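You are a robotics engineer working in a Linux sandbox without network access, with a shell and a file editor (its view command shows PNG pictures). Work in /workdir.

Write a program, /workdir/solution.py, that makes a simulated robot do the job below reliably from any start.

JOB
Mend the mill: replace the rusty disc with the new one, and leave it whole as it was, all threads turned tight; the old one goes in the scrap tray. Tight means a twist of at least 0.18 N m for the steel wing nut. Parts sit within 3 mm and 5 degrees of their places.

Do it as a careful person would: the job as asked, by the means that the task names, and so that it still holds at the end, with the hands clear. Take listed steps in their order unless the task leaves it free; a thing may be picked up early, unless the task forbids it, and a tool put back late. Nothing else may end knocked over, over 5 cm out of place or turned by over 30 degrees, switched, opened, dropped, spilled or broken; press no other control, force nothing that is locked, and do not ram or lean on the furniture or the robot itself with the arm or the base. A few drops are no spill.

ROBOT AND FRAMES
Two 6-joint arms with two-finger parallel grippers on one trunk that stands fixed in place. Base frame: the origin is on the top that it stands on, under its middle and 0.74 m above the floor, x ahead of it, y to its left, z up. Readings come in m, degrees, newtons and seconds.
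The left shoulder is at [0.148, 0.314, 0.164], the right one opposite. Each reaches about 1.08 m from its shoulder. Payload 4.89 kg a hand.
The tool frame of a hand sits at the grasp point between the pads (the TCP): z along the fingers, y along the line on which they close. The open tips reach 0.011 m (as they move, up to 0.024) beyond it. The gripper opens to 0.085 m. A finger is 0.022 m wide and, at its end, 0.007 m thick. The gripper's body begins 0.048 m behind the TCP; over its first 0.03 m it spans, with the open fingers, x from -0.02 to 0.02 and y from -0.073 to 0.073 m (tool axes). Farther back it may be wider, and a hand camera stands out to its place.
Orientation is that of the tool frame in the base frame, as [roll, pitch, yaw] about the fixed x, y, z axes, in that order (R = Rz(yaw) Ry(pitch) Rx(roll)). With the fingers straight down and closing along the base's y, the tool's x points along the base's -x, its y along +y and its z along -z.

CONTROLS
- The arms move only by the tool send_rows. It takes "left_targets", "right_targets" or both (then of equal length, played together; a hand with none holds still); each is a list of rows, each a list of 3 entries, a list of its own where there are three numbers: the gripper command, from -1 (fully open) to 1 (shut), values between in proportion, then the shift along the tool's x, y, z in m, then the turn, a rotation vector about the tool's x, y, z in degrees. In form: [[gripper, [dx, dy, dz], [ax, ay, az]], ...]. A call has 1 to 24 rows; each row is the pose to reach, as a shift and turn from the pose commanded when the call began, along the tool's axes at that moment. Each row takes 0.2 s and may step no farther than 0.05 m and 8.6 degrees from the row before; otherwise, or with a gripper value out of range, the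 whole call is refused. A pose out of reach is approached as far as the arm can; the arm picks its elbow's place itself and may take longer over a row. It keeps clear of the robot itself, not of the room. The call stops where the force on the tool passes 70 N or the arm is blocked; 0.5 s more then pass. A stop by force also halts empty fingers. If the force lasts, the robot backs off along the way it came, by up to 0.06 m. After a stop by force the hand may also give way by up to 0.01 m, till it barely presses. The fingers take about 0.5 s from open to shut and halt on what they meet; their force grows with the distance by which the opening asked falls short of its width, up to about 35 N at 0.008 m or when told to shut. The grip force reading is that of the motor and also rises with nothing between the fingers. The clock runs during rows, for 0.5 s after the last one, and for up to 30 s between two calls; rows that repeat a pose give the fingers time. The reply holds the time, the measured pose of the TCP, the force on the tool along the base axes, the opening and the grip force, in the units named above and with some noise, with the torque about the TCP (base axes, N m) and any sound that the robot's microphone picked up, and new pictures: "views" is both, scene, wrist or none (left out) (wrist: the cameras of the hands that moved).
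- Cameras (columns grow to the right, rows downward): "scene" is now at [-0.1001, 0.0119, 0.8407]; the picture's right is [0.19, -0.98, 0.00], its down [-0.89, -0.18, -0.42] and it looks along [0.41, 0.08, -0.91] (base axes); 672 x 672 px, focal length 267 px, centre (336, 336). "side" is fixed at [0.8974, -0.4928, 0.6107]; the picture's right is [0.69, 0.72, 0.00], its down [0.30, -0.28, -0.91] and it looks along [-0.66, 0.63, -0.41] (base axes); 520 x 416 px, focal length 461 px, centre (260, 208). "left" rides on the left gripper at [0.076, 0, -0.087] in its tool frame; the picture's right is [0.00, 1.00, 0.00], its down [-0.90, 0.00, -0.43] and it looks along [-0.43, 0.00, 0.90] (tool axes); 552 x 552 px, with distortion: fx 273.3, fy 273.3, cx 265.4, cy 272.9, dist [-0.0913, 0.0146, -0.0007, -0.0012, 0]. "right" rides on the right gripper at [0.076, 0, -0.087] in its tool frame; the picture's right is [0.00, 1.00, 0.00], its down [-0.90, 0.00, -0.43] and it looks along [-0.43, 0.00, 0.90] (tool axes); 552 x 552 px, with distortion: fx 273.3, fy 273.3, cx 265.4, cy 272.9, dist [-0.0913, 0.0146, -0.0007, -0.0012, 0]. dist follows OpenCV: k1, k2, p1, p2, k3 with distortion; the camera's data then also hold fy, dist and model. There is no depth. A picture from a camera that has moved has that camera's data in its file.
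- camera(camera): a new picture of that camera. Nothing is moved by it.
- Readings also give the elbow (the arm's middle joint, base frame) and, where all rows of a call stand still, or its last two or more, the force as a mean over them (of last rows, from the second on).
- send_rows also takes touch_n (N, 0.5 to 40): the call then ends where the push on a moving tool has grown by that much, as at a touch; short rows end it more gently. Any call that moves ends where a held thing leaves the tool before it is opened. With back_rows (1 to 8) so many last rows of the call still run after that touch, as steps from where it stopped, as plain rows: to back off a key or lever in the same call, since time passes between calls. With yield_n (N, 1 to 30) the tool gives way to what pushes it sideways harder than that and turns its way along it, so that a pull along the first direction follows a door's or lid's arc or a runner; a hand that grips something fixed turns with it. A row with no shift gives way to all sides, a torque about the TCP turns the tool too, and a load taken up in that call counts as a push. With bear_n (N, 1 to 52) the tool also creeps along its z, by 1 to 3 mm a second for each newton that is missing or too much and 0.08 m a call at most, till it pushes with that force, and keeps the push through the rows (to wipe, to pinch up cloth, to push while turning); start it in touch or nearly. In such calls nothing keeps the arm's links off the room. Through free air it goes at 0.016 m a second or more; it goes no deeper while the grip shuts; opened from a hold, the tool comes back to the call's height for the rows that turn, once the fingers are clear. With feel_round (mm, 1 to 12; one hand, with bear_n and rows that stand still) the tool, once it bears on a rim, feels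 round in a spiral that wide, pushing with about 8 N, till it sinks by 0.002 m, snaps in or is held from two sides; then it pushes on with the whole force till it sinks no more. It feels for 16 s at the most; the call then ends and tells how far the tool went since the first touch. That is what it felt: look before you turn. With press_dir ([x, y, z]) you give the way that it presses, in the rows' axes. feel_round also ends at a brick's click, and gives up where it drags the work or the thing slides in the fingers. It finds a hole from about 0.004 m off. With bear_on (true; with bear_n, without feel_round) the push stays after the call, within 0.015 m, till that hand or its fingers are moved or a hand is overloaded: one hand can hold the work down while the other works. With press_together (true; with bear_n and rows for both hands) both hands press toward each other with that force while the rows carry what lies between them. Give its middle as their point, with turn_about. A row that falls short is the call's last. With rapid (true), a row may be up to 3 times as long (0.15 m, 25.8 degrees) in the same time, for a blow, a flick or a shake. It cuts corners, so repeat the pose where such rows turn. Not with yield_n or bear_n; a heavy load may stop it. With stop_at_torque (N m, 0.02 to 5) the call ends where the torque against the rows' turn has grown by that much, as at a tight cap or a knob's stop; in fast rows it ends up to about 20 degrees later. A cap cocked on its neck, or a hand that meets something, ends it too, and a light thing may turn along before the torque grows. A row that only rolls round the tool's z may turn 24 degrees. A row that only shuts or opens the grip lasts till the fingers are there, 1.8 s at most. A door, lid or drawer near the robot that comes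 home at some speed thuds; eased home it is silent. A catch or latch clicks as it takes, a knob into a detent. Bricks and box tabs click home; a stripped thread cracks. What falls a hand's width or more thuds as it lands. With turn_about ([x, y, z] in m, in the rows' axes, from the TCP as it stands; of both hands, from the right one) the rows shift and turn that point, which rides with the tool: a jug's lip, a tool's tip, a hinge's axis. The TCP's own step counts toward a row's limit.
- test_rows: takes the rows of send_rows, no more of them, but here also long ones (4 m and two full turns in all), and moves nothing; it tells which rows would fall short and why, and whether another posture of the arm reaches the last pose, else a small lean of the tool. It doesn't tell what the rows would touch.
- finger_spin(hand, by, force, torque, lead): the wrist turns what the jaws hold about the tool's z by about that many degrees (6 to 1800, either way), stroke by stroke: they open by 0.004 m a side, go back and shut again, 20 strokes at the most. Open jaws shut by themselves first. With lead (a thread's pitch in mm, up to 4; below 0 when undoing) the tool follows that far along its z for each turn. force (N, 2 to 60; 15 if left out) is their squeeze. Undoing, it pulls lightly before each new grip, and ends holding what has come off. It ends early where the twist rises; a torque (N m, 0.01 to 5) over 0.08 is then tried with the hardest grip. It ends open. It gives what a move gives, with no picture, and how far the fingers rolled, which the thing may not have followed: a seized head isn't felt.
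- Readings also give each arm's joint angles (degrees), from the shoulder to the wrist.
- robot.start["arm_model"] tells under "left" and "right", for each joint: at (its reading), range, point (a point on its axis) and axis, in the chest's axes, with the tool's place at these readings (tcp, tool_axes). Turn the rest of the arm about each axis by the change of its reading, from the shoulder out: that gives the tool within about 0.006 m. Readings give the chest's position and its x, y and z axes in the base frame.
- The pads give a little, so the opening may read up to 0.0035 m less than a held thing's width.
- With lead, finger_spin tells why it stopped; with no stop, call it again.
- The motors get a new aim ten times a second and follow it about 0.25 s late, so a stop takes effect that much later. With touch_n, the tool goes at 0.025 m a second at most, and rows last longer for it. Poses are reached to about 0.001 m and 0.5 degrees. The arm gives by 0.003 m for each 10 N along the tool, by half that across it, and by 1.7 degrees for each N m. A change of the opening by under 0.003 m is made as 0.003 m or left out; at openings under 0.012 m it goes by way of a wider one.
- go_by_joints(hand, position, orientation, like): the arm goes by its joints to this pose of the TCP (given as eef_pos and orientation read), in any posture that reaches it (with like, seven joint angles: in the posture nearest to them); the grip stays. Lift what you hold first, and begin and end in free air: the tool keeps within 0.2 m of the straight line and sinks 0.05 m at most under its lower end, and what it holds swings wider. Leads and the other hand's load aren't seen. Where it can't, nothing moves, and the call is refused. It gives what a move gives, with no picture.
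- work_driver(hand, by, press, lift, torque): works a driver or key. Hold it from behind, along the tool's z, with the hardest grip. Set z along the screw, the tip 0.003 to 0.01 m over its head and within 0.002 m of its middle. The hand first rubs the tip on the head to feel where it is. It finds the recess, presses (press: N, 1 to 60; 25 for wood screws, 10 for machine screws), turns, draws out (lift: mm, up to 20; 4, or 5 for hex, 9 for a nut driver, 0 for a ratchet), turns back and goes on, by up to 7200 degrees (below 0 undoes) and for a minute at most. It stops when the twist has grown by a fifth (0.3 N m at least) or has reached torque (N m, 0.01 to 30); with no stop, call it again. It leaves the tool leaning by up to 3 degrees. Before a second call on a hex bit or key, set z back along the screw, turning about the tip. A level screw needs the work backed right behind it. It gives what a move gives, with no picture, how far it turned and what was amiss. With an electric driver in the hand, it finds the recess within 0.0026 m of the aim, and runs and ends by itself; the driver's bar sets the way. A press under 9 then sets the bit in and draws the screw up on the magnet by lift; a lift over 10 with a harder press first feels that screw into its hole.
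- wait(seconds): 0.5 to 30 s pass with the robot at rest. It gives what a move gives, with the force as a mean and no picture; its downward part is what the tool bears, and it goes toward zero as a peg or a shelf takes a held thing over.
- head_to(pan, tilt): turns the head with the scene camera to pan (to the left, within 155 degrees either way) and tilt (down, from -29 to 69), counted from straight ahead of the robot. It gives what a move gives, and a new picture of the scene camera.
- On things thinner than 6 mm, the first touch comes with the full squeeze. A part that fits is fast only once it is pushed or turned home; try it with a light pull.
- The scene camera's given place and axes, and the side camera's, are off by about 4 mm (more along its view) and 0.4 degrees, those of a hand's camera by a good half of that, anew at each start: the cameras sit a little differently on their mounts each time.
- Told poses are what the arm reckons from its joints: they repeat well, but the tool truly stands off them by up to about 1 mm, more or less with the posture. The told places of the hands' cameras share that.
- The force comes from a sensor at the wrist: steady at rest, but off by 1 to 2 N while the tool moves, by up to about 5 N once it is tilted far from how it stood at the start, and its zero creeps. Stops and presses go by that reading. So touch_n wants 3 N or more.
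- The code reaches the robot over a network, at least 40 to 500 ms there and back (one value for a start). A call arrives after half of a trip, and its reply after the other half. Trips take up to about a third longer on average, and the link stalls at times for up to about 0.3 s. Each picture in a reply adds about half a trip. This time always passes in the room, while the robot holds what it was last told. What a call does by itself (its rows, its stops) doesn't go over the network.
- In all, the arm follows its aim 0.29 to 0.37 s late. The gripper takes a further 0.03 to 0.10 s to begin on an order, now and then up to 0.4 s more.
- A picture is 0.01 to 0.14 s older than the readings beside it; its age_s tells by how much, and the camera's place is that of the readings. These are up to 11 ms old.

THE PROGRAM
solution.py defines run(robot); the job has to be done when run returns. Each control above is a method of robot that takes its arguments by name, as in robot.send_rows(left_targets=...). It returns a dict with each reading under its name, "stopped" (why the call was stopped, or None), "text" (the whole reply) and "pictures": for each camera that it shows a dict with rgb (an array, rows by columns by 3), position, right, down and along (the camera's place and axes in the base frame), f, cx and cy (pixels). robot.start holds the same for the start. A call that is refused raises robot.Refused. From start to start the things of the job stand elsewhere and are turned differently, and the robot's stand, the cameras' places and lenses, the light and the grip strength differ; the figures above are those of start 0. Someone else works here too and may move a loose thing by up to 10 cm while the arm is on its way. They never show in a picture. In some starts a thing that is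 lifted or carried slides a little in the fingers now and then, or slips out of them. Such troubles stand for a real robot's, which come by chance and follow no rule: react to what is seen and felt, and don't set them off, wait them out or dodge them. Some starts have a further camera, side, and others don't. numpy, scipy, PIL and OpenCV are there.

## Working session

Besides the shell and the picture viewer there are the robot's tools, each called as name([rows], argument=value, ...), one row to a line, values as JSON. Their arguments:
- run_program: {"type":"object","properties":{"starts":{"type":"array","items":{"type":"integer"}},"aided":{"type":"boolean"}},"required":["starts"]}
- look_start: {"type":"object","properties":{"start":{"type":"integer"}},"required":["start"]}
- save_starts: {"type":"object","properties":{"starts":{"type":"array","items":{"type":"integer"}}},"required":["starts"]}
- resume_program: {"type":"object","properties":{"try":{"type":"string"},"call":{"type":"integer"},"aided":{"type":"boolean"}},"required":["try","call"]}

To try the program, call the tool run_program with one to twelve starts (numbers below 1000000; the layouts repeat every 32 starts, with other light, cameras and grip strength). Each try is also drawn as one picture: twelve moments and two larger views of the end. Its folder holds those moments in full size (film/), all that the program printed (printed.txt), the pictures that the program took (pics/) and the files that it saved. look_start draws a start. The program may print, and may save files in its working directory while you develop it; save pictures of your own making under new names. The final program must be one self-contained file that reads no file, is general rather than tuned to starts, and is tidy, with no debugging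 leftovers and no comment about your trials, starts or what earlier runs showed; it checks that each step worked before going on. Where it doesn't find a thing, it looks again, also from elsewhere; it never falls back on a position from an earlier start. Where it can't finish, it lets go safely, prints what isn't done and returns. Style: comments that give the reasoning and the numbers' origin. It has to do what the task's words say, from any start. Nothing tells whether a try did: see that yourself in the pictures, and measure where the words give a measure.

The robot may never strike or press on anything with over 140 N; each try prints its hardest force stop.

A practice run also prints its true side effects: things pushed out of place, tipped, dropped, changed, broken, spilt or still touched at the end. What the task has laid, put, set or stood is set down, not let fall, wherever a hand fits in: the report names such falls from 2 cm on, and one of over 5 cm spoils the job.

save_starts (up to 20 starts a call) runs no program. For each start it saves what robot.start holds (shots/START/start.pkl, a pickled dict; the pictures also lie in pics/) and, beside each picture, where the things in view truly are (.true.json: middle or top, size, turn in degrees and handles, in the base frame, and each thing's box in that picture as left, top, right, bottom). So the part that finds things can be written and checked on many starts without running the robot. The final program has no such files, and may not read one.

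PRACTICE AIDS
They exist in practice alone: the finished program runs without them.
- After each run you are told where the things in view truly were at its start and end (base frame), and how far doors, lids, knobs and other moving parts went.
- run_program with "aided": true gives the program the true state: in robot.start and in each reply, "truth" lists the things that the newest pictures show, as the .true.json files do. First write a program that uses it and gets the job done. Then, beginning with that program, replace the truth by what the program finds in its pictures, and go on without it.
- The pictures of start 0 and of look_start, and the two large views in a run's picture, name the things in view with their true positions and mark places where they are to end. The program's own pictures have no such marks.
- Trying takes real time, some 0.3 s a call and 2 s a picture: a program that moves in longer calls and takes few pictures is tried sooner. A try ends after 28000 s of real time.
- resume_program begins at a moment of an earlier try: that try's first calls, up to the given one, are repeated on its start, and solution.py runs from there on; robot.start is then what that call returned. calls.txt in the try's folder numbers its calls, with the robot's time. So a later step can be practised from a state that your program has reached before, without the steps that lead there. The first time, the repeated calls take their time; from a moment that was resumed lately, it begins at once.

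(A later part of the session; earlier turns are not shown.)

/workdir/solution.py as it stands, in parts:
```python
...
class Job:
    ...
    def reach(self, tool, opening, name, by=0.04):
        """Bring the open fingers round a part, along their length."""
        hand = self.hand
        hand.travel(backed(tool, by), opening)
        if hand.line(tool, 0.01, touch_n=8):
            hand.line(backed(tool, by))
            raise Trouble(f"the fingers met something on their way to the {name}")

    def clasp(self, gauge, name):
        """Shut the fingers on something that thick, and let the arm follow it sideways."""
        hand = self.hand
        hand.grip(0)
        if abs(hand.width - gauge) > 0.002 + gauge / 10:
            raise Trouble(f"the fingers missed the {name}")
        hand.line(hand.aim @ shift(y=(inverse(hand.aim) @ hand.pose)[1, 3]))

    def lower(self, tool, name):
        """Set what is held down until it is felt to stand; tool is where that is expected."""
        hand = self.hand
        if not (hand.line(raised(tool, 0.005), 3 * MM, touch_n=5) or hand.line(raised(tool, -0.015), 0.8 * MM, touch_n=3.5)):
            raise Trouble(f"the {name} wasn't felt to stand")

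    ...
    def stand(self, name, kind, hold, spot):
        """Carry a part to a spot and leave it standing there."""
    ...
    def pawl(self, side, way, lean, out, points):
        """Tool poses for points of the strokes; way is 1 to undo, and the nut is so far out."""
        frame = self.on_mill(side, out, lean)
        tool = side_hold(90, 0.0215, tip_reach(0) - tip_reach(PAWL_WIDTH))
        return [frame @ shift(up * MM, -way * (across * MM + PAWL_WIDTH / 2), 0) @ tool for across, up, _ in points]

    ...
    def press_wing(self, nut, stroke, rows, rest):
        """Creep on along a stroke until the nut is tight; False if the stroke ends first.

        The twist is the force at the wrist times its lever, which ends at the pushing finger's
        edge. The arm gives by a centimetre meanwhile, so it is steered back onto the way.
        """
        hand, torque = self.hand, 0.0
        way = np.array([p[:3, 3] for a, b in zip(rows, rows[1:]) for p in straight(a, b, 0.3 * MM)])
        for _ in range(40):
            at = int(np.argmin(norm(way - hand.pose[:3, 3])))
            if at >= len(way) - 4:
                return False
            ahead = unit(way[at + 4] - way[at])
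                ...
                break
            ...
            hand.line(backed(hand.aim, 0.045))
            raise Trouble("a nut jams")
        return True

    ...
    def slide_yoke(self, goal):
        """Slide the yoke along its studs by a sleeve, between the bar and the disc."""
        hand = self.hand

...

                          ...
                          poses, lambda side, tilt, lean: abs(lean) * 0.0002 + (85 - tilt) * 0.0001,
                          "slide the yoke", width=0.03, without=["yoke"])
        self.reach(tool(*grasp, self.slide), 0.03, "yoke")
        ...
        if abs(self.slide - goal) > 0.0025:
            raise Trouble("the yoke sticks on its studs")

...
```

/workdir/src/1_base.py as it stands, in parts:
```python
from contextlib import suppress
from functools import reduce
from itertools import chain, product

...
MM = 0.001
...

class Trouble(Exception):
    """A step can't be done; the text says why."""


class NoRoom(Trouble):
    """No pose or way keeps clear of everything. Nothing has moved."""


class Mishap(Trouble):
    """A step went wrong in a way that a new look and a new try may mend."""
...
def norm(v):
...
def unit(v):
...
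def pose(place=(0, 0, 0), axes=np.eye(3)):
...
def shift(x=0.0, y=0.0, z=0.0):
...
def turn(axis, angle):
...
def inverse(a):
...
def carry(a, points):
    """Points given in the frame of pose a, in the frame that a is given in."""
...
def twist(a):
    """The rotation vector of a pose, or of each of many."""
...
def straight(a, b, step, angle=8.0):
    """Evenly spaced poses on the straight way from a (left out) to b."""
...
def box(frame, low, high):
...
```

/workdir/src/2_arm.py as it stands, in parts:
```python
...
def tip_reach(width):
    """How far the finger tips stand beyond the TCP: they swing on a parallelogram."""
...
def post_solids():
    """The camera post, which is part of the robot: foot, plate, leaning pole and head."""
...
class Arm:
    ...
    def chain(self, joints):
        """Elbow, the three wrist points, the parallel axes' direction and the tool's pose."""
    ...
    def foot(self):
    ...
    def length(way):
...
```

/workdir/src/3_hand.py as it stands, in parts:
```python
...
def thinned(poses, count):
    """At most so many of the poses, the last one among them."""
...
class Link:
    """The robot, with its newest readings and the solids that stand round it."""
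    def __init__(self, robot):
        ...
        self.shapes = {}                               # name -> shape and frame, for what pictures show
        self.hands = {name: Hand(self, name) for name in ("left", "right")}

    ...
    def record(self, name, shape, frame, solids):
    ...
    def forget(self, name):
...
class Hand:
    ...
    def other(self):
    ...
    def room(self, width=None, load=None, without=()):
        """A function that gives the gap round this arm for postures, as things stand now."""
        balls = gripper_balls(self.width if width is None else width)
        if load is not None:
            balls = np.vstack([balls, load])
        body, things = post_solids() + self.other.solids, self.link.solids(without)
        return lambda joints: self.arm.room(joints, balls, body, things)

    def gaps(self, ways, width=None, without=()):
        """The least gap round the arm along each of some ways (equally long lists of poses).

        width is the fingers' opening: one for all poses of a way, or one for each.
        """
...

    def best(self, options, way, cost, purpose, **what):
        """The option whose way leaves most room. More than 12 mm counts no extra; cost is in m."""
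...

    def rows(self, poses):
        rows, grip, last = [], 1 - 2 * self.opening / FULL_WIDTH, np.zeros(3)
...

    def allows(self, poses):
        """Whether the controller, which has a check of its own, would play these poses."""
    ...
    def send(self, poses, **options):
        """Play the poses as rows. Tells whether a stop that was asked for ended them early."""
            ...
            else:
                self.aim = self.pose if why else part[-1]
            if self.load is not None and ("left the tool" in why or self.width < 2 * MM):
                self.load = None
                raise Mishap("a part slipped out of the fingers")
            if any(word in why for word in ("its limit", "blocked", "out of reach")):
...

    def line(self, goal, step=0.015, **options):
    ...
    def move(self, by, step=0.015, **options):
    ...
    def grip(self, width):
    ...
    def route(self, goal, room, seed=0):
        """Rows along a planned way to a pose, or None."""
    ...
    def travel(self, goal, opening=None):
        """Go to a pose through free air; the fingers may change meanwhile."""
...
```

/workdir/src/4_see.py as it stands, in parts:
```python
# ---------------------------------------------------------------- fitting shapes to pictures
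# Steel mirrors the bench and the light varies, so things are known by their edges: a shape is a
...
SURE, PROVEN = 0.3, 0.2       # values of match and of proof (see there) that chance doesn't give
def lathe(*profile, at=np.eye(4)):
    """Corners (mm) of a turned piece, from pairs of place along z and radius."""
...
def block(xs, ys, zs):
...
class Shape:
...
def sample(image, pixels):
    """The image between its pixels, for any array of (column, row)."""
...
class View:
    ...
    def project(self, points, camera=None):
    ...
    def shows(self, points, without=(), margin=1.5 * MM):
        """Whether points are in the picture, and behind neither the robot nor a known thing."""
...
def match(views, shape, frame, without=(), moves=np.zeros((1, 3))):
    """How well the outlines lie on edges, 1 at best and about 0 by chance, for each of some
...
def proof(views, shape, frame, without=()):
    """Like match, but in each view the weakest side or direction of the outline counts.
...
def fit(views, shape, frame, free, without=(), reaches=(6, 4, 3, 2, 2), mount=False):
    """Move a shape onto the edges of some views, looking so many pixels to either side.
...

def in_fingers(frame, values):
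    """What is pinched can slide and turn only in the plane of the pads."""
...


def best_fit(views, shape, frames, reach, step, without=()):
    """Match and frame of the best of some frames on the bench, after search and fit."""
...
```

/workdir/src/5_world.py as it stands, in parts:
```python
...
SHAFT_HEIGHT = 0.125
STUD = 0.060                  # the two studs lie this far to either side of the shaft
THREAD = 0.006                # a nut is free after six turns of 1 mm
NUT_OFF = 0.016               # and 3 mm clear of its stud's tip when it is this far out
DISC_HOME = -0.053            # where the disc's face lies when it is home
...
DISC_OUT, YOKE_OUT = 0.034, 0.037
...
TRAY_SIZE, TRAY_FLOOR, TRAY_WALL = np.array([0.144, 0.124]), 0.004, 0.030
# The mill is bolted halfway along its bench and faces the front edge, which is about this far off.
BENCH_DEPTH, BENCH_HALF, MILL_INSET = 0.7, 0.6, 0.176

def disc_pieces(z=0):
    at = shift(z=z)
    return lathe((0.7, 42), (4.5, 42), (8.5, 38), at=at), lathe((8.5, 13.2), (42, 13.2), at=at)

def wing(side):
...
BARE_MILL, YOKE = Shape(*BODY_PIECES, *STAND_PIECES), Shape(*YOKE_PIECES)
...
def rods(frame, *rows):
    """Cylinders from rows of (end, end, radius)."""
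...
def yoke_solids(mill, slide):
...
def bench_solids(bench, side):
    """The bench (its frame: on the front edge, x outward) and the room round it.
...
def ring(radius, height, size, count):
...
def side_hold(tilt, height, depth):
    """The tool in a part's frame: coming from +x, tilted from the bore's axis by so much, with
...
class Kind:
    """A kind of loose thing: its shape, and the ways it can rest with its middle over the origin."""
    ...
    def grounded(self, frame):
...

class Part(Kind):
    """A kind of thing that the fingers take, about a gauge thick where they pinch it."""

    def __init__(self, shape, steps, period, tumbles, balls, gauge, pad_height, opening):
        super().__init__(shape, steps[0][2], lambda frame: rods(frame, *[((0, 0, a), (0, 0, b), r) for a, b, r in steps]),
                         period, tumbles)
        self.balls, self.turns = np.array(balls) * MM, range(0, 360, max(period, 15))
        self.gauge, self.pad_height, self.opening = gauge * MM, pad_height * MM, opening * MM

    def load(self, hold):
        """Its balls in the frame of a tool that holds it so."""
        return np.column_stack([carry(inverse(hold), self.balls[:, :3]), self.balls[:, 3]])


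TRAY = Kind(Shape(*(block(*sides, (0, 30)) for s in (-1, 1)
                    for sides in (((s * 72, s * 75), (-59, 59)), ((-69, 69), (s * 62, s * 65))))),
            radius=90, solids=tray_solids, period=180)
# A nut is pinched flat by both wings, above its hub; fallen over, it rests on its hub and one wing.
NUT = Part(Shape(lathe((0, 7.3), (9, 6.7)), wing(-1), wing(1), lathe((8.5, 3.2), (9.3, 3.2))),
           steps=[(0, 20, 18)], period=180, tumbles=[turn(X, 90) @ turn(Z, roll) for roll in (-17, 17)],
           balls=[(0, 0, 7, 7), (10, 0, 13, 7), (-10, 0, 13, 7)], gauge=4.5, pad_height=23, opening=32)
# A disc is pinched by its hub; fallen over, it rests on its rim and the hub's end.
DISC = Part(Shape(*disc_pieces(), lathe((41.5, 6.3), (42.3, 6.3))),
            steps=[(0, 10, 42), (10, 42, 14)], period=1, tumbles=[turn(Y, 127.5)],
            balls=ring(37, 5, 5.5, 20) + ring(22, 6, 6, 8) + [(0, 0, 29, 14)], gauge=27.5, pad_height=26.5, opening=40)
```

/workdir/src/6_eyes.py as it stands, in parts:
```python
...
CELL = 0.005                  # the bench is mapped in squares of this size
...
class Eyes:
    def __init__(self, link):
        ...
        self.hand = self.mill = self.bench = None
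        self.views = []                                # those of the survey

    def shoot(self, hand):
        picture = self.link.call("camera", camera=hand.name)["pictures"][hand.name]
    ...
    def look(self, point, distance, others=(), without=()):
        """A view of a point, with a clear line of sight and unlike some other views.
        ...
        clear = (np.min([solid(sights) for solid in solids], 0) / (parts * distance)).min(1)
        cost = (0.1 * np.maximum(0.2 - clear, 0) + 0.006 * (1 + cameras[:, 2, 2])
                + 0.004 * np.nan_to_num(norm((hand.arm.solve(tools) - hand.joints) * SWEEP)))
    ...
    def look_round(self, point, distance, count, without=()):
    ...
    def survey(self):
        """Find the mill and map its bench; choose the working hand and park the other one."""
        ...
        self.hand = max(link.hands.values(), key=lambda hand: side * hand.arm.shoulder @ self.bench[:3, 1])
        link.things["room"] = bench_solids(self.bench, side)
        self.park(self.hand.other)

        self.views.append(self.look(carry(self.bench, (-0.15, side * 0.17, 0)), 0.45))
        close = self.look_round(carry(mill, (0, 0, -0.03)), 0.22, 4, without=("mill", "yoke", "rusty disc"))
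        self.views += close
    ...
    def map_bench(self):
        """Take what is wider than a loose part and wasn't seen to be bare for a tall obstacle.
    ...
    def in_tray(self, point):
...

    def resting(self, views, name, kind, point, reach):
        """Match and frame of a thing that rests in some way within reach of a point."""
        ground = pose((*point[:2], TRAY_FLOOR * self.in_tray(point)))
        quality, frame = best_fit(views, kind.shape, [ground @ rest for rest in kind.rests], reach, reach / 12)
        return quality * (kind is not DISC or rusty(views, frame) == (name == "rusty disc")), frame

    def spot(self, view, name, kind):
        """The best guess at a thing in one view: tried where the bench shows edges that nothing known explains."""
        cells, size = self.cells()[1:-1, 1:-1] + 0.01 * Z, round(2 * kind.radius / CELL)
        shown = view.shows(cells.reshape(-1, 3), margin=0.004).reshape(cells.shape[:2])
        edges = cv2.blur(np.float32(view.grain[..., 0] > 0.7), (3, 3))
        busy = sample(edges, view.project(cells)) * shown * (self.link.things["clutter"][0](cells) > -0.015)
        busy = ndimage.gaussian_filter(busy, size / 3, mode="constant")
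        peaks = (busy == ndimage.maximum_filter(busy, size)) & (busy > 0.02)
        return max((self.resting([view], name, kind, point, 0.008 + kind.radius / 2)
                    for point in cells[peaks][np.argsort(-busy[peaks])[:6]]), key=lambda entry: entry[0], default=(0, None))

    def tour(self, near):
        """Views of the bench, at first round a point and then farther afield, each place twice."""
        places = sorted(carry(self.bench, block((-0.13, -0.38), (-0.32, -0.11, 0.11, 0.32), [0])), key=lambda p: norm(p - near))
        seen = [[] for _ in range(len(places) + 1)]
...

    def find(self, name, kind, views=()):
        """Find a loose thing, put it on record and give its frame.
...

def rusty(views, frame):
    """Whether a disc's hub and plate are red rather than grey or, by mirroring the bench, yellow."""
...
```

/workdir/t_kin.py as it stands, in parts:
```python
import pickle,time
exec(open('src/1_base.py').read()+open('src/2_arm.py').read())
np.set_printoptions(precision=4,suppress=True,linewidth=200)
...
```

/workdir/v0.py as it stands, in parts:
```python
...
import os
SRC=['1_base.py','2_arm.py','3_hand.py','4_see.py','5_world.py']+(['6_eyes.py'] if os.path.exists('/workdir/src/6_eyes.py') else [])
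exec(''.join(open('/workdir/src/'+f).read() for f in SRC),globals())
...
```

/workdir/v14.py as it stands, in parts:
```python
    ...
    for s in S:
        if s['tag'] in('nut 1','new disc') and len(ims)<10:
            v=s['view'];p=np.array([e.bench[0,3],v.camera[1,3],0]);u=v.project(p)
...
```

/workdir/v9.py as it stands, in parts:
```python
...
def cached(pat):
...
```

```bash
cd /workdir; python3 - <<'E'
def edit(f,*pairs):
    s=open(f).read()
    for a,b in pairs:
        assert s.count(a)==1,(f,a,s.count(a))
        s=s.replace(a,b)
    open(f,'w').write(s)
def cut(f,a,b,new=''):
    s=open(f).read();i=s.index(a);j=s.index(b,i) if b else len(s);open(f,'w').write(s[:i]+new+s[j:])
cut('src/1_base.py','class Trouble','# ------','''class Trouble(Exception):
    """A step went wrong; the text says how. A new look and a new try may mend it."""


class NoRoom(Trouble):
    """No pose or way keeps clear of everything. Nothing has moved."""


''')
edit('src/1_base.py',("from itertools import chain, product","from itertools import chain, product"))
cut('src/3_hand.py','    def best(self','    def rows(self','''    def choices(self, options, way, cost, **what):
        """The options whose ways are clear, by most room (up to 12 mm) less their cost (in m)."""
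        gaps = self.gaps([way(*option) for option in options], **what)
        ranked = sorted(np.flatnonzero(gaps > 0), key=lambda index: cost(*options[index]) - min(gaps[index], 0.012))
        for index in ranked[:25]:
            poses = way(*options[index])
            # Ask the controller too, for a way 2 mm nearer to the pole than is planned.
            nearer = [pose(2 * MM * unit(((-0.04, 0, 0) - carry(p, -0.09 * Z)) * (1, 1, 0))) @ p for p in poses]
            lead = self.route(nearer[0], self.room(without=self.link.things))
            if lead is not None and self.allows(thinned(lead, 12) + thinned(nearer, 12)):
                yield options[index]

    def best(self, options, way, cost, purpose, **what):
        for option in self.choices(options, way, cost, **what):
            return option
        raise NoRoom(f"there is no room to {purpose}")

''')
edit('src/3_hand.py',('raise Mishap("a part slipped','raise Trouble("a part slipped'),
('''        if load is not None:
            balls = np.vstack([balls, load])
        body, things = post_solids() + self.other.solids, self.link.solids(without)
        return lambda joints: self.arm.room(joints, balls, body, things)
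''','''        body, things = post_solids() + self.other.solids, self.link.solids(without)
        if load is None:
            return lambda joints: self.arm.room(joints, balls, body, things)
        # A load is kept over the bench, where it can be found again if it slips.
        return lambda joints: np.fmin(self.arm.room(joints, np.vstack([balls, load]), body, things),
                                      -self.link.over_bench(self.arm.tools(joints)[:, :3, 3]) - 0.02)
'''),
('''        self.hands = {name''','''        self.over_bench = None                         # the space above the bench, as a solid
        self.hands = {name'''),
("self.aim = self.pose if why else part[-1]",'self.aim = self.pose if why or "bear_n" in options else part[-1]'))
cut('src/4_see.py','def in_fingers','def best_fit')
edit('src/5_world.py',("lathe((0.7, 42), (4.5, 42)","lathe((0, 30), (0.7, 42), (4.5, 42)"),("0.7, 0.6, 0.176","0.7, 0.6, 0.17"))
cut('src/5_world.py','class Part(Kind)',None,'''class Part(Kind):
    """A kind of thing that the fingers take.

    steps (from, to, radius) and balls stand in for it at rest and in the hand. For the side hold,
    the pads' middle is pad_height over its face, they open so wide and shut on about the gauge.
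    """

    def __init__(self, shape, steps, period, tumbles, balls, gauge, pad_height, opening):
        super().__init__(shape, steps[0][2], lambda frame: rods(frame, *[((0, 0, a), (0, 0, b), r) for a, b, r in steps]),
                         period, tumbles)
        self.balls, self.turns = np.array(balls) * MM, [turn(Z, yaw) for yaw in range(0, 360, max(period, 15))]
        self.gauge, self.pad_height, self.opening = gauge * MM, pad_height * MM, opening * MM

    def load(self, hold):
        """Its balls in the frame of a tool that holds it so."""
        return np.column_stack([carry(inverse(hold), self.balls[:, :3]), self.balls[:, 3]])

    def tipped(self, hold, angle):
        """Its frame when it is tipped on its edge so that the tool stands steeper by an angle."""
        return self.grounded(turn(np.cross(Z, hold[:3, 2]), angle))


TRAY = Kind(Shape(*(block(*sides, (0, 30)) for s in (-1, 1)
                    for sides in (((s * 72, s * 75), (-59, 59)), ((-69, 69), (s * 62, s * 65))))),
            radius=90, solids=tray_solids, period=180)
# A nut is pinched flat by both wings, above its hub; fallen over, it rests on its hub and one wing.
NUT = Part(Shape(lathe((0, 7.3), (9, 6.7)), wing(-1), wing(1), lathe((8.5, 3.2), (9.3, 3.2))),
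           steps=[(0, 20, 18)], period=180, tumbles=[turn(X, 90) @ turn(Z, roll) for roll in (-17, 17)],
           balls=[(0, 0, 7, 7), (10, 0, 13, 7), (-10, 0, 13, 7)], gauge=4.5, pad_height=24, opening=32)
# A disc is pinched by its hub; fallen over, it rests on its rim and the hub's end.
DISC = Part(Shape(*disc_pieces(), lathe((41.5, 6.3), (42.3, 6.3))),
            steps=[(0, 10, 42), (10, 42, 14)], period=1, tumbles=[turn(Y, 127.5)],
            balls=ring(37, 5, 5.5, 20) + ring(22, 6, 6, 8) + [(0, 0, 29, 14)], gauge=27.5, pad_height=26.5, opening=40)


def upright(frame):
    return frame[2, 2] > 0.99


def pinches(kind, frame):
    """Ways to pick up a part that rests on the bench: those that hold it in a known attitude,
    and rough ones. Each is a list of holds, the fingers' opening, and how far they then sink."""
    def both_ways(holds):
        return [hold @ turn(Z, flip) for hold in holds for flip in (0, 180)]

    def low(point, headings, tilts):
        """Holds with the pads' lowest corner by a point and 2.5 mm over the ground."""
        ground = pose(carry(frame, point) * (1, 1, 0) + Z * carry(frame, kind.shape.ends)[..., 2].min())
        return both_ways(inverse(frame) @ ground @ turn(Z, heading) @ shift(x=-np.interp(tilt, (0, 20, 60), (0, 7, 3.5)) * MM)
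                         @ side_hold(tilt, 0.0025 + 0.011 * np.sin(np.radians(tilt)), 0)
                         for heading in headings for tilt in tilts), 0.05, 0.0035

    if kind is DISC:
        hub = both_ways(spin @ side_hold(tilt, 0.03, depth)
                        for spin in kind.turns for tilt in (0, 15, 30, 45, 60, 72) for depth in (0.014, 0.008)), 0.05, 0
        return hub, hub
    rough = low(kind.shape.middle, range(0, 360, 20), range(0, 61, 15))
    if upright(frame):                                 # flat by the wings, the tips just clear of the hub
        return (both_ways(spin @ shift(x=0.0065) @ side_hold(tilt, 0.0115, 0) @ shift(x=-0.003)
                          for spin in kind.turns for tilt in range(0, 46, 15)), 0.03, 0), rough
    # A lying nut is taken from wing tip to wing tip, the tool leaning away from its face.
    return low(0.015 * Z, [np.degrees(np.arctan2(frame[1, 2], frame[0, 2]))], (10, 20, 30, 40)), rough


''')
edit('src/6_eyes.py',
('''        self.views = []                                # those of the survey
''','''        self.views = []                                # those of the survey
        self.random = np.random.default_rng(0)         # so that a second look differs from the first
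'''),
("cost = (0.1 * np.maximum(0.2 - clear, 0) + 0.006 * (1 + cameras[:, 2, 2])","cost = (0.1 * np.maximum(0.2 - clear, 0) + 0.006 * (1 + cameras[:, 2, 2]) + 0.002 * self.random.random(len(tools))"),
('''        link.things["room"] = bench_solids(self.bench, side)
        self.map_bench()
        return close
''','''        link.things["room"] = bench_solids(self.bench, side)
        link.over_bench = box(self.bench, (-BENCH_DEPTH, -BENCH_HALF, -1), (0, BENCH_HALF, 2))
        self.map_bench()
'''))
cut('src/6_eyes.py','    def resting(self','    def tour(','''    def resting(self, views, name, kind, point, reach):
        """Proof and frame of a thing that rests in some way within reach of a point."""
        ground = pose((*point[:2], TRAY_FLOOR * (kind is not TRAY and self.in_tray(point))))
        _, frame = best_fit(views, kind.shape, [ground @ rest for rest in kind.rests], reach, reach / 12, [name])
        if kind is DISC and rusty(views, frame) != (name == "rusty disc"):
            return 0, frame
        return proof(views, kind.shape, frame, [name]), frame

    def spot(self, view, name, kind):
        """The best guess at a thing in one view: tried where the bench shows edges that nothing known explains."""
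        cells, size = self.cells()[1:-1, 1:-1] + 0.01 * Z, round(2 * kind.radius / CELL)
        shown = view.shows(cells.reshape(-1, 3), [name], margin=0.004).reshape(cells.shape[:2])
        edges = cv2.blur(np.float32(view.grain[..., 0] > 0.7), (3, 3))
        busy = sample(edges, view.project(cells)) * shown * (self.link.things["clutter"][0](cells) > -0.015)
        busy = ndimage.gaussian_filter(busy, size / 3, mode="constant")
        peaks = (busy == ndimage.maximum_filter(busy, size)) & (busy > 0.02)
        return max((self.resting([view], name, kind, point, 0.008 + kind.radius / 2)
                    for point in cells[peaks][np.argsort(-busy[peaks])[:8]]), key=lambda entry: entry[0], default=(0, None))

''')
cut('src/6_eyes.py','    def find(self','def rusty(','''    def find(self, name, kind):
        """Find a loose thing on the bench, put it on record and give its frame.

        It is looked for where it is on record, or else in the survey's views, and then on a tour.
        """
        distance, near, views = 0.18 + kind.radius, carry(self.mill, (-SHAFT_HEIGHT, 0, 0)), self.views
        if name in self.link.shapes:
            frame = self.link.frame(name)
            near = carry(frame, kind.shape.middle) * (1, 1, 0)
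            views = [self.look(near, distance, without=[name])]
            seen = fit(views, kind.shape, frame, on_bench, [name])
            # A part that hasn't moved is known better from where the fingers left it.
            if (not mounted(frame) and proof(views, kind.shape, seen, [name]) > PROVEN
                    and norm(seen[:3, 3] - frame[:3, 3]) < 2 * MM and (kind is DISC or norm(twist(inverse(frame) @ seen)) < 8)):
                return frame
        for view in chain(views, self.tour(near)):
            quality, frame = self.spot(view, name, kind)
            if quality > 0.6 * PROVEN:
                point = carry(frame, kind.shape.middle)
                close = self.look_round(point, distance, 2, [name])
                quality, frame = self.resting(close, name, kind, point, 0.008 + kind.radius / 4)
                if quality > PROVEN:
                    kind.record(self.link, name, frame)
                    return frame
        raise Trouble(f"the {name} can't be found")

    def on_axis(self, name, kind, home, farthest):
        """How far out from home a part sits on its stud or shaft, and by what angle it is turned.

        None if it isn't on record there, or isn't seen there.
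        """
        if name not in self.link.shapes or not mounted(self.link.frame(name)):
            return None
        outs, angles, views = np.arange(-MM, farthest, MM), range(0, kind.period, 10), []
        for count in range(1, 5):
            views.append(self.look(carry(home, kind.shape.middle), 0.16 + kind.radius, views, [name]))
            scores = np.array([match(views, kind.shape, home @ turn(Z, angle), [name], outs[:, None] * home[:3, 2])
                               for angle in angles])
            if count > 1 and scores.max() > SURE:
                angle, out = np.unravel_index(scores.argmax(), scores.shape)
                return max(outs[out], 0), angles[angle]
        return None


def mounted(frame):
    """Whether a part's frame is up on the mill rather than on the bench."""
    return frame[2, 3] > SHAFT_HEIGHT / 2


''')
E
cat > src/7_job.py <<'E'
# ---------------------------------------------------------------- handling parts

def backed(tool, by=0.04):
    return tool @ shift(z=-by)


def raised(tool, by):
    return shift(z=by) @ tool


class Handler:
    """Takes parts, sets them down, and gets them back when they have slipped or been moved."""

    def __init__(self, robot):
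        self.link = Link(robot)
        self.eyes = Eyes(self.link)
        self.holds = {}                                # part -> its side hold, in which it goes on and off the mill
        self.held = None                               # name, kind and hold of what was pinched last

    @property
    def hand(self):
        return self.eyes.hand

    def reach(self, tool, opening, name, by=0.04):
        """Bring the open fingers round something, along their length."""
        hand = self.hand
        hand.travel(backed(tool, by), opening)
        if hand.line(tool, 0.01, touch_n=8):
            hand.line(backed(tool, by))
            raise Trouble(f"the fingers met something on their way to the {name}")

    def clasp(self, name, gauge):
        """Shut the fingers on something that thick (None: any), and let the arm follow it sideways."""
        hand, opening = self.hand, self.hand.opening
        hand.grip(0)
        if hand.width < 2.5 * MM or (gauge and abs(hand.width - gauge) > 0.002 + gauge / 10):
            self.let_go(opening)
            raise Trouble(f"the fingers missed the {name}")
        hand.line(hand.aim @ shift(y=(inverse(hand.aim) @ hand.pose)[1, 3]))

    def let_go(self, opening):
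        self.held = self.hand.load = None
        self.hand.grip(opening)
        self.hand.line(backed(self.hand.aim))

    def take(self, name, kind, frame, hold, opening, gauge, sink=0):
        self.reach(frame @ hold, opening, name)
        if sink:
            self.hand.move(-sink * Z)
        self.clasp(name, gauge)
        self.held, self.hand.load = (name, kind, hold), kind.load(hold)

    def pick_up(self, name, *how):
        self.take(name, *how)
        self.link.forget(name)
        self.hand.move(0.03 * Z, 0.01)

    def spots(self, name, insets, berth):
        """Frames on the bare bench, x towards its front edge, each with the room round it."""
        solids = (self.link.solids(without=("room", name)) + post_solids()
                  + [hand.arm.foot() for hand in self.link.hands.values()])
        frames = np.array([self.eyes.bench @ shift(-inset, along, 0) for inset in insets for along in np.arange(-0.5, 0.51, 0.02)])
        gaps = np.min([solid(frames[:, :3, 3] + 0.02 * Z) for solid in solids], 0)
        return [(frame, gap) for frame, gap in zip(frames, gaps) if gap > berth and not self.eyes.in_tray(frame[:3, 3])]

    def edge_goals(self, name, kind):
        """Pairs of frame and cost where a part can stand to be taken in its side hold.

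        In that hold the camera is below the bench's top, so it has to hang beyond the edge, which
        allows 90 mm at most. Spots are filled from the robot's middle outwards, and the one where
        the part is now has had its chance.
        """
        now = self.link.frame(name)[:3, 3] if name in self.link.shapes else Z
        frames = [spot @ turn(Z, yaw) for spot, _ in self.spots(name, (0.09, 0.075, 0.06), kind.radius + 0.025)
                  if norm(spot[:3, 3] - now) > 0.015 for yaw in (0, -15, 15, -30, 30)]
        gaps = self.hand.gaps([self.side_way(name, frame) for frame in frames], kind.opening, [name])
        goals = [(frame, 0.03 * abs(frame[1, 3]) + 0.1 * (inverse(self.eyes.bench) @ frame)[0, 3] - min(gap, 0.012))
                 for frame, gap in zip(frames, gaps) if gap > 0.003]
        return sorted(goals, key=lambda goal: goal[1])[:60]

    def open_goals(self, name, kind, attitude=np.eye(4)):
        """The same for spots with room all round, where a part is turned any way about the upright."""
        goals = [(spot @ turn(Z, yaw) @ attitude, 0.03 * abs(spot[1, 3]) - 0.2 * min(gap, 0.12))
                 for spot, gap in self.spots(name, (0.08, 0.13, 0.18, 0.26), kind.radius + 0.03)[::2]
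                 if spot[1, 3] * self.hand.arm.shoulder[1] > 0 for yaw in range(0, 360, 30)]
        return sorted(goals, key=lambda goal: goal[1])[:300]

    def side_way(self, name, frame):
        tool = frame @ self.holds[name]
        return [backed(tool), tool, raised(tool, 0.03)]

    def landing(self, name, kind, hold, opening, goals, tips=(0, 10, 20, 30)):
        """The best of some goals for a part held so: its frame, the tool's pose and the opening.

        Where the hand can't get low enough, the part is set on its edge and settles by itself.
        """
        tools = {tip: kind.tipped(hold, tip) @ hold for tip in tips}

        def way(frame, tip, _):
            tool = frame @ tools[tip]
            return [raised(tool, 0.035), raised(tool, 0.002), backed(raised(tool, 0.002))]
        frame, tip, _ = self.hand.best([(frame, tip, cost) for frame, cost in goals for tip in tips], way,
                                       lambda frame, tip, cost: cost + 0.0006 * tip,
                                       f"set down the {name}", width=opening, without=[name])
        return frame, frame @ tools[tip], opening

    def first_landing(self, name, kind, hold, opening, goals):
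        """A landing at one of some goals, or else on the open bench."""
        with suppress(NoRoom):
            return self.landing(name, kind, hold, opening, goals)
        return self.landing(name, kind, hold, opening, self.open_goals(name, kind))

    def set_down(self, frame, tool, opening):
        """Carry what is held to a landing and lower it until it is felt to stand."""
        hand, (name, kind, _) = self.hand, self.held
        hand.travel(raised(tool, 0.035))
        felt = hand.line(raised(tool, 0.006), 3 * MM, touch_n=5) or hand.line(raised(tool, -0.02), 0.8 * MM, touch_n=3.5)
        if not felt or hand.pose[2, 3] > tool[2, 3] + 0.02:
            hand.line(raised(tool, 0.035))
            raise Trouble(f"the {name} wasn't felt to stand")
        kind.record(self.link, name, frame)
        self.let_go(opening)

    def transfer(self, name, kind, goals):
        """Move a part from where it rests to one of some goals.

        If no pinch serves for that, the part is brought a step nearer: stood up on the open bench,
        or shifted there as it lies.
        """
        hand, frame = self.hand, self.link.frame(name)
        exact, rough = pinches(kind, frame)
        attitude = pose(carry(frame, kind.shape.middle) * (-1, -1, 0)) @ kind.grounded(frame)
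        for (holds, opening, sink), *where in ((exact, [(goal @ spin, cost) for goal, cost in goals for spin in kind.turns]),
                                               (exact, self.open_goals(name, kind)),
                                               (rough, self.open_goals(name, kind, attitude), [0])):
            def way(hold):
                return [backed(frame @ hold), frame @ hold, raised(frame @ hold, 0.03)]
            # The bench is always near the finger tips, so it only rules out and doesn't rank.
            clear = hand.gaps([way(hold) for hold in holds], opening, [name]) > 0
            for hold, in hand.choices([(hold,) for hold, ok in zip(holds, clear) if ok], way,
                                      lambda hold: 0.02 * (1 + (frame @ hold)[2, 2]), width=opening, without=[name, "room"]):
                try:
                    landing = self.landing(name, kind, hold, opening, *where)
                except NoRoom:
                    continue
                self.pick_up(name, kind, frame, hold, opening, kind.gauge if kind is DISC else None, sink)
                return self.set_down(*landing)
        raise NoRoom(f"the {name} lies out of the fingers' reach")

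    def ready(self, name, kind):
        """See to it that a part stands where its side hold can take it; gives its frame for that."""
        for _ in range(5):
            frame = self.eyes.find(name, kind)
            for frame, in self.hand.choices([(frame @ spin,) for spin in kind.turns if upright(frame)],
                                            lambda frame: self.side_way(name, frame), lambda frame: 0,
                                            width=kind.opening, without=[name]):
                return frame
            self.transfer(name, kind, self.edge_goals(name, kind))
        raise Trouble(f"the {name} can't be stood ready")

    def free_hand(self):
        """After trouble, set down what is still held, or note where it slipped."""
        if self.held is None:
            return
        name, kind, hold = self.held
        if self.hand.load is not None:
            self.link.forget(name)
            opening = max(kind.opening, self.hand.width + 0.012)
            return self.set_down(*self.first_landing(name, kind, hold, opening, self.edge_goals(name, kind)))
        self.held = None
        if name not in self.link.shapes:
            kind.record(self.link, name, pose((self.hand.pose @ inverse(hold))[:3, 3] * (1, 1, 0)))


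# ---------------------------------------------------------------- the job
# The camera post stands right before the mill, so no hand can face a nut squarely. A hand
# from above turns it like a pawl instead: one open finger pushes the upper wing over, the other
# pushes it down and round, half a turn for each loop. The points (mm from the stud: the second
# finger's inner face across, the tips up) come from a plane contact model and leave 3 mm of
# play all round; the third number is how far from upright the wing has been pushed by then.
PAWL_WIDTH = 0.034
STROKES = ([(-10.5, -14, -25), (-15, 0, -25), (-18, 5, -25), (-21, 9, -25), (-25, 10, -20),
            (-33, 12, 15), (-42, 10, 48), (-48, 7, 68), (-50, 8, 70)],
           [(-46, 11, 70), (-28, 13.5, 70), (-10, 14.5, 70), (-7, 11, 70), (-11, 2, 92),
            (-10.5, -10, 140), (-9, -17, 155)])
FIRST_FREE = (3, 2)           # the point of each stroke that can be reached straight from above
TIGHT = 0.30                  # N m: well over the 0.18 asked, as the reading is good to 0.05
NUTS = {"first nut": 1, "second nut": -1}              # and the side of the shaft that each is on


class Job(Handler):
    def __init__(self, robot):
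        super().__init__(robot)
        self.seats = {}                                # part -> its frame on the mill in the side hold
        self.slide = 0.0                               # how far the yoke is out
        self.last_sleeve = 0

    def on_mill(self, side, out, lean=0):
        return self.eyes.mill @ shift(0, side * STUD, out) @ turn(Z, lean)

    @property
    def outward(self):
        return self.eyes.mill[:3, 2]

    def lean_of(self, name):
        return twist(inverse(self.eyes.mill) @ self.seats[name])[2]

    # ---- getting ready

    def prepare(self):
        """Find everything, and make sure before a nut is touched that all parts can be handled."""
        self.eyes.survey()
        for name, side in NUTS.items():
            NUT.record(self.link, name, self.on_mill(side, 0))
        self.eyes.find("tray", TRAY)
        self.eyes.find("new disc", DISC)
        for name, side in NUTS.items():
            self.choose_hold(name, NUT, side, THREAD, product((75, 79, 83), range(-45, 46, 5), (0.017, 0.012, 0.007)), [name])
        self.link.things["open yoke"] = yoke_solids(self.eyes.mill, YOKE_OUT)
        try:
            self.choose_hold("new disc", DISC, 0, DISC_HOME, product(range(66, 79, 2), range(-24, 25, 4), (0.013, 0.009)),
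                             ["rusty disc", "yoke", *NUTS])
        finally:
            self.link.forget("open yoke")
        self.holds["rusty disc"], self.seats["rusty disc"] = self.holds["new disc"], self.seats["new disc"]

    def way_off(self, kind, tool):
        """From a part's seat to where it is off its stud or shaft, and from there into the open."""
        off = pose(self.outward * (DISC_OUT if kind is DISC else NUT_OFF - THREAD)) @ tool
        return off, raised(off, 0.06) if kind is DISC else backed(off)

    def choose_hold(self, name, kind, side, out, options, without):
        """Of some tilts, leans and depths, choose the side hold for a part: deep and steep if can be."""
        def way(tilt, lean, depth):
            tool = self.on_mill(side, out, lean) @ side_hold(tilt, kind.pad_height, depth)
            off, clear = self.way_off(kind, tool)
            return [backed(tool), tool, off, (off + clear) / 2, clear]
        tilt, lean, depth = self.hand.best(list(options), way, lambda tilt, lean, depth: 1e-4 * abs(lean) + 3e-4 * tilt - 0.4 * depth,
                                           f"handle the {name}", width=[kind.opening] * 2 + [kind.gauge] * 3, without=without)
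        self.holds[name], self.seats[name] = side_hold(tilt, kind.pad_height, depth), self.on_mill(side, out, lean)

    # ---- off the mill and on again

    def take_off(self, name, kind, landing, out=0):
        """Draw a part off its stud or shaft, where it sits so far out from its seat, and set it down."""
        hand, hold = self.hand, self.holds[name]
        self.take(name, kind, pose(out * self.outward) @ self.seats[name], hold, kind.opening, kind.gauge)
        # The fingers have centred on it, which tells its seat better than the pictures did.
        self.seats[name] = pose(-out * self.outward) @ hand.aim @ inverse(hold)
        start, (off, clear) = hand.aim, self.way_off(kind, self.seats[name] @ hold)
        if hand.line(off, 3 * MM, touch_n=14) or hand.line(clear, 5 * MM, touch_n=10):
            if norm(hand.aim[:3, 3] - start[:3, 3]) < norm(off[:3, 3] - start[:3, 3]) - 2 * MM:
                self.let_go(kind.opening)
            raise Trouble(f"the {name} doesn't come free")
        self.link.forget(name)
        self.set_down(*landing)

    def put_on(self, name, kind, sag=0):
        """Fetch a part and push it onto its stud or shaft, as far as its seat."""
        hand, hold = self.hand, self.holds[name]
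        self.pick_up(name, kind, self.ready(name, kind), hold, kind.opening, kind.gauge)
        home = raised(self.seats[name] @ hold, sag)
        off, clear = self.way_off(kind, home)

        def short():
            return (hand.pose[:3, 3] - home[:3, 3]) @ self.outward > 0.0035
        hand.travel(clear)
        if not hand.line(off, 5 * MM, touch_n=6):
            kind.record(self.link, name, self.seats[name])
            hand.line(pose(-0.004 * self.outward) @ home, 1.5 * MM, touch_n=6)
            if short():
                hand.send([hand.aim] * 3, bear_n=8, feel_round=4, press_dir=(-self.outward @ hand.aim[:3, :3]).tolist())
            if not short():
                return self.let_go(kind.opening)
            hand.move(self.outward * ((off[:3, 3] - hand.aim[:3, 3]) @ self.outward), 3 * MM)
        hand.line(clear)
        raise Trouble(f"the {name} doesn't go on")

    # ---- the nuts

    def pawl(self, side, way, lean, out, points):
        """Tool poses for points of the strokes; way is 1 to undo, and the nut is so far out."""
        frame = self.on_mill(side, out, lean)
        tool = side_hold(90, 0.0215, tip_reach(0) - tip_reach(PAWL_WIDTH))
        return [frame @ shift(up * MM, -way * (across * MM + PAWL_WIDTH / 2), 0) @ tool for across, up, _ in points]

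    def enter_pawl(self, name, way, out, wings):
        """Lower the fingers beside wings that stand at that angle.

        Gives the lean about the stud that keeps the loop best clear, and the stroke that is next.
        """
        side = NUTS[name]

        def poses(lean):
            loop = [p for place in (0, THREAD) for p in self.pawl(side, way, lean, place, STROKES[0] + STROKES[1])]
            return loop + [backed(loop[-1], 0.06)]
        lean, = self.hand.best([(lean,) for lean in range(-30, 31, 5)], poses, lambda lean: 1e-4 * abs(lean),
                               f"turn the {name}", width=PAWL_WIDTH, without=[name])
        stroke = int((way * (wings - lean) + 30) % 180 > 100)
        self.reach(self.pawl(side, way, lean, out, STROKES[stroke])[FIRST_FREE[stroke]], PAWL_WIDTH, name, 0.03)
        return lean, stroke

    def unscrew(self, name, out, wings):
        """Turn a nut off its thread and leave its wings standing as the side hold needs them."""
        hand, side = self.hand, NUTS[name]
        lean, stroke = self.enter_pawl(name, 1, out, wings)
        points = STROKES[stroke][FIRST_FREE[stroke]:] + STROKES[1 - stroke]
        if hand.send(self.pawl(side, 1, lean, out, points), touch_n=35):
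            hand.line(backed(hand.aim))
            raise Trouble(f"the {name} doesn't turn")
        loop = STROKES[stroke] + STROKES[1 - stroke]
        places = np.arange(min(out, THREAD - 0.001) + 0.0005, THREAD + 0.0001, 0.0005)
        rows = [p for place in places for p in self.pawl(side, 1, lean, place, loop)]
        # The last loop leaves the wings just short of the pinch, which so turns the nut on, not back.
        angles = [angle + 180 * (stroke and index >= len(STROKES[1])) for index, (_, _, angle) in enumerate(loop)]
        end = angles[0] + (self.lean_of(name) - lean - 10 - angles[0]) % 180
        points = [point for point, angle in zip(loop, angles) if angle <= end]
        points.append([np.interp(end, angles, values) for values in zip(*loop)])
        hand.send(rows + self.pawl(side, 1, lean, THREAD, points))
        hand.line(backed(hand.aim))

    def remove_nut(self, name):
        """Take a nut off, if it is on its stud, and stand it on the bench."""
        seen = self.eyes.on_axis(name, NUT, self.on_mill(NUTS[name], 0), 0.013)
        if seen is not None:
            landing = self.first_landing(name, NUT, self.holds[name], NUT.opening, self.edge_goals(name, NUT))
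            self.unscrew(name, *seen)
            self.take_off(name, NUT, landing, max(seen[0] - THREAD, 0))

    def undo_nut(self, name):
        self.remove_nut(name)
        self.ready(name, NUT)

    def press_wing(self, nut, stroke, rows, rest):
        """Creep on along a stroke until the nut is tight; False if the stroke ends first.

        The twist is the force at the wrist times its lever, which ends at the pushing finger's
        edge. The arm gives by a centimetre meanwhile, so it is steered back onto the way.
        """
        hand, torque = self.hand, 0.0
        way = np.array([p[:3, 3] for a, b in zip(rows, rows[1:]) for p in straight(a, b, 0.3 * MM)])
        for _ in range(40):
            at = int(np.argmin(norm(way - hand.pose[:3, 3])))
            if at >= len(way) - 4:
                return False
            ahead = unit(way[at + 4] - way[at])
            step = ahead * np.interp(torque, (0, TIGHT), (2.5 * MM, 0.8 * MM)) + 0.8 * (way[at] - hand.pose[:3, 3])
            force = (hand.force(pose(step) @ hand.aim) - rest) @ nut[:3, :3]
            edge = carry(inverse(nut), hand.pose[:3, 3]) + (-tip_reach(PAWL_WIDTH), (0.5 - stroke) * PAWL_WIDTH, 0)
            torque = np.cross(edge, force)[2]
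            if torque > TIGHT or norm(force) > 50:
                break
        hand.line(pose(hand.pose[:3, 3] - 0.002 * ahead, hand.aim[:3, :3]))
        if torque < TIGHT:
            hand.line(backed(hand.aim))
            raise Trouble("a nut jams")
        return True

    def tighten(self, name):
        hand, side = self.hand, NUTS[name]
        lean, first = self.enter_pawl(name, -1, THREAD, self.lean_of(name))
        rest, tight = hand.force(hand.aim), False
        # 24 strokes run the nut down its thread; a few more allow for a late start of the thread.
        for count in range(32):
            stroke = (first + count) % 2
            points = STROKES[stroke][0 if count else FIRST_FREE[stroke]:]
            rows = self.pawl(side, -1, lean, max(THREAD - count * 0.00025, 0), points)
            tight = hand.send(rows, touch_n=10) and self.press_wing(self.on_mill(side, 0, lean), stroke, rows, rest)
            if tight:
                break
        hand.line(backed(hand.aim))
        if not tight or count < 18:
            raise Trouble(f"the {name} doesn't come down tight")
        NUT.record(self.link, name, self.on_mill(side, 0))

    def fit_nut(self, name):
        self.remove_nut(name)                          # a try that failed may have left it half on
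        # It was pinched while it hung on the stud, by most of its 1 mm of play too low.
        self.put_on(name, NUT, sag=0.0007)
        self.tighten(name)
        seen = self.eyes.on_axis(name, NUT, self.on_mill(NUTS[name], 0), 0.013)
        if seen is not None and seen[0] > 0.0025:
            raise Trouble(f"the {name} is tight, but not down on the yoke")

    # ---- the yoke and the discs

    def slide_yoke(self, goal):
        """Slide the yoke along its studs by a sleeve, between the bar and the disc."""
        hand = self.hand

        def tool(side, tilt, lean, slide):
            return self.on_mill(side, slide, lean) @ side_hold(tilt, -0.024, 0.011)

        def poses(*grasp):
            return [backed(tool(*grasp, self.slide)), tool(*grasp, self.slide), tool(*grasp, goal), backed(tool(*grasp, goal))]
        # Pushed off its middle it may wedge like a drawer; then the other sleeve is tried.
        grasp = hand.best(list(product((-1, 1), (75, 85), (-15, 0, 15))), poses,
                          lambda side, tilt, lean: 2e-4 * abs(lean) - 1e-4 * tilt + 0.01 * (side == self.last_sleeve),
                          "slide the yoke", width=0.03, without=["yoke"])
        self.reach(tool(*grasp, self.slide), 0.03, "yoke")
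        self.clasp("yoke", 0.0155)
        start = hand.pose[:3, 3]
        stopped = hand.move(self.outward * ((goal or -0.008) - self.slide), 3 * MM, touch_n=16)
        self.slide += (hand.pose[:3, 3] - start) @ self.outward
        there = abs(self.slide - goal) < 0.0025 if goal else stopped and self.slide < 0.003
        self.slide, self.last_sleeve = (goal, 0) if there else (max(self.slide, 0), grasp[0])
        self.link.record("yoke", YOKE, self.on_mill(0, self.slide), yoke_solids(self.eyes.mill, self.slide))
        self.let_go(0.03)
        if not there:
            raise Trouble("the yoke sticks on its studs")

    def remove_disc(self, name, goals):
        """Draw a disc, if it is on the shaft, and set it down at one of some goals if can be."""
        seen = self.eyes.on_axis(name, DISC, self.on_mill(0, DISC_HOME), 0.03)
        if seen is not None:
            landing = self.first_landing(name, DISC, self.holds[name], DISC.opening, goals())
            self.take_off(name, DISC, landing, seen[0] if seen[0] > 0.0025 else 0)
            self.seats["new disc"] = self.seats[name]

    def scrap_disc(self):
        def tray():
            return [(self.eyes.find("tray", TRAY) @ shift(z=TRAY_FLOOR), 0)]
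        self.remove_disc("rusty disc", lambda: [(goal @ spin, cost) for goal, cost in tray() for spin in DISC.turns])
        for _ in range(4):
            goals = tray()
            if self.eyes.in_tray(carry(self.eyes.find("rusty disc", DISC), DISC.shape.middle)):
                return
            self.transfer("rusty disc", DISC, goals)
        raise Trouble("the rusty disc doesn't get into the tray")

    def fit_disc(self):
        self.remove_disc("new disc", lambda: self.edge_goals("new disc", DISC))
        self.put_on("new disc", DISC)

    # ---- all of it

    def steps(self):
        return [("find the mill, the new disc and the tray", self.prepare),
                ("stand the new disc ready", lambda: self.ready("new disc", DISC)),
                *((f"take off the {name}", partial(self.undo_nut, name)) for name in NUTS),
                ("draw the yoke back", partial(self.slide_yoke, YOKE_OUT)),
                ("lay the rusty disc in the tray", self.scrap_disc),
                ("put the new disc on the shaft", self.fit_disc),
                ("push the yoke home", partial(self.slide_yoke, 0)),
                *((f"screw the {name} on tight", partial(self.fit_nut, name)) for name in NUTS)]

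    def persist(self, step):
        """Tells whether a step got done within a few tries. Each begins by looking how things stand."""
        for _ in range(5):
            try:
                self.free_hand()
                step()
                return True
            except Trouble as trouble:
                print(f"Trouble: {trouble}.")
        return False

    def stand_clear(self):
        """Leave the hand empty and above everything."""
        hand = self.hand
        if hand is None:
            return
        with suppress(Trouble):
            self.free_hand()
        with suppress(Trouble):
            if hand.load is not None:                  # no landing was found: lower it onto what is below
                hand.move(-hand.pose[2, 3] * Z, 0.004, touch_n=5)
                self.let_go(hand.width + 0.012)
            self.eyes.look(carry(self.eyes.mill, (0, 0, 0)), 0.35)


def run(robot):
    job = Job(robot)
    steps = job.steps()
    while steps and job.persist(steps[0][1]):
        del steps[0]
    job.stand_clear()
    print("Not done: " + "; ".join(what for what, _ in steps) + "." if steps else "The mill is mended.")
E
sed -i 's/^from functools import reduce/from functools import partial, reduce/' src/1_base.py
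cat > v15.py <<'E'
from v9 import *
for name,S,e,close in cached('030_*'):
    for k in(-1,1): NUT.record(e.link,f'nut {k}',e.mill@shift(y=k*STUD))
    T=S[0]['all']['nix scrap'];TRAY.record(e.link,'tray',pose((*T['top'][:2],0))@turn(Z,T['yaw']));r=name
    for s in S[7:]:
        v=s['view']
        for t in s['truth']:
            if (s['tag']=='tray' and t['name'] in('rusty disc','nix scrap') or s['tag']=='new disc'==t['name']) and (t.get('centre') or t['top'])[2]<.1:
                kind=TRAY if 'nix' in t['name'] else DISC;nm='tray' if kind is TRAY else t['name'];c=np.array(t.get('centre') or t['top'])
                q,f=e.resting([v],nm,kind,c+(.004,-.003,0),.008+kind.radius/4)
                pts=carry(f,np.array(ring(28,9,0,16)+ring(10,42,0,16))[:,:3]*MM);l=sample(v.logs,v.project(pts))
                r+=' | %s %.2f e%.1f'%(nm[:3],q,norm((carry(f,kind.shape.middle)-c)[:2])*1e3)+(' c%.2f'%np.median(l[:,0]-l[:,1]) if kind is DISC else '')
    print(r)
E
python3 v15.py
```

```text
030_start0 | new 0.66 e2.1 c0.20 | new 0.61 e2.3 c0.15 | new 0.68 e2.6 c0.16 | tra 0.64 e2.4 | rus 0.51 e2.4 c0.64 | tra 0.61 e1.6
030_start1 | new 0.61 e0.4 c0.11 | tra 0.61 e0.1 | rus 0.46 e1.2 c0.52 | tra 0.43 e1.3 | new 0.61 e0.5 c0.11
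030_start11 | new 0.57 e0.9 c0.12
030_start13 | new 0.58 e0.9 c0.00 | tra 0.56 e0.6 | rus 0.44 e1.3 c0.47 | tra 0.36 e2.3 | new 0.58 e0.9 c0.11
030_start17 | new 0.67 e1.4 c0.05
030_start19 | new 0.67 e0.7 c0.02 | tra 0.33 e1.5 | rus 0.35 e2.3 c0.46 | tra 0.47 e1.2 | new 0.59 e0.3 c0.12
030_start2 | new 0.67 e0.7 c0.07 | tra 0.42 e2.2 | rus 0.57 e0.9 c0.55 | tra 0.29 e3.2 | new 0.68 e1.2 c0.01
030_start3 | new 0.52 e1.9 c-0.04 | new 0.75 e0.9 c-0.04
030_start4 | new 0.61 e0.3 c0.11 | tra 0.55 e2.1 | rus 0.37 e4.0 c0.53 | tra 0.47 e2.1 | new 0.56 e1.0 c0.08
030_start8 | new 0.68 e1.6 c0.12 | tra 0.56 e2.6 | rus 0.43 e1.4 c0.56 | tra 0.32 e0.4 | new 0.52 e0.8 c0.26
```

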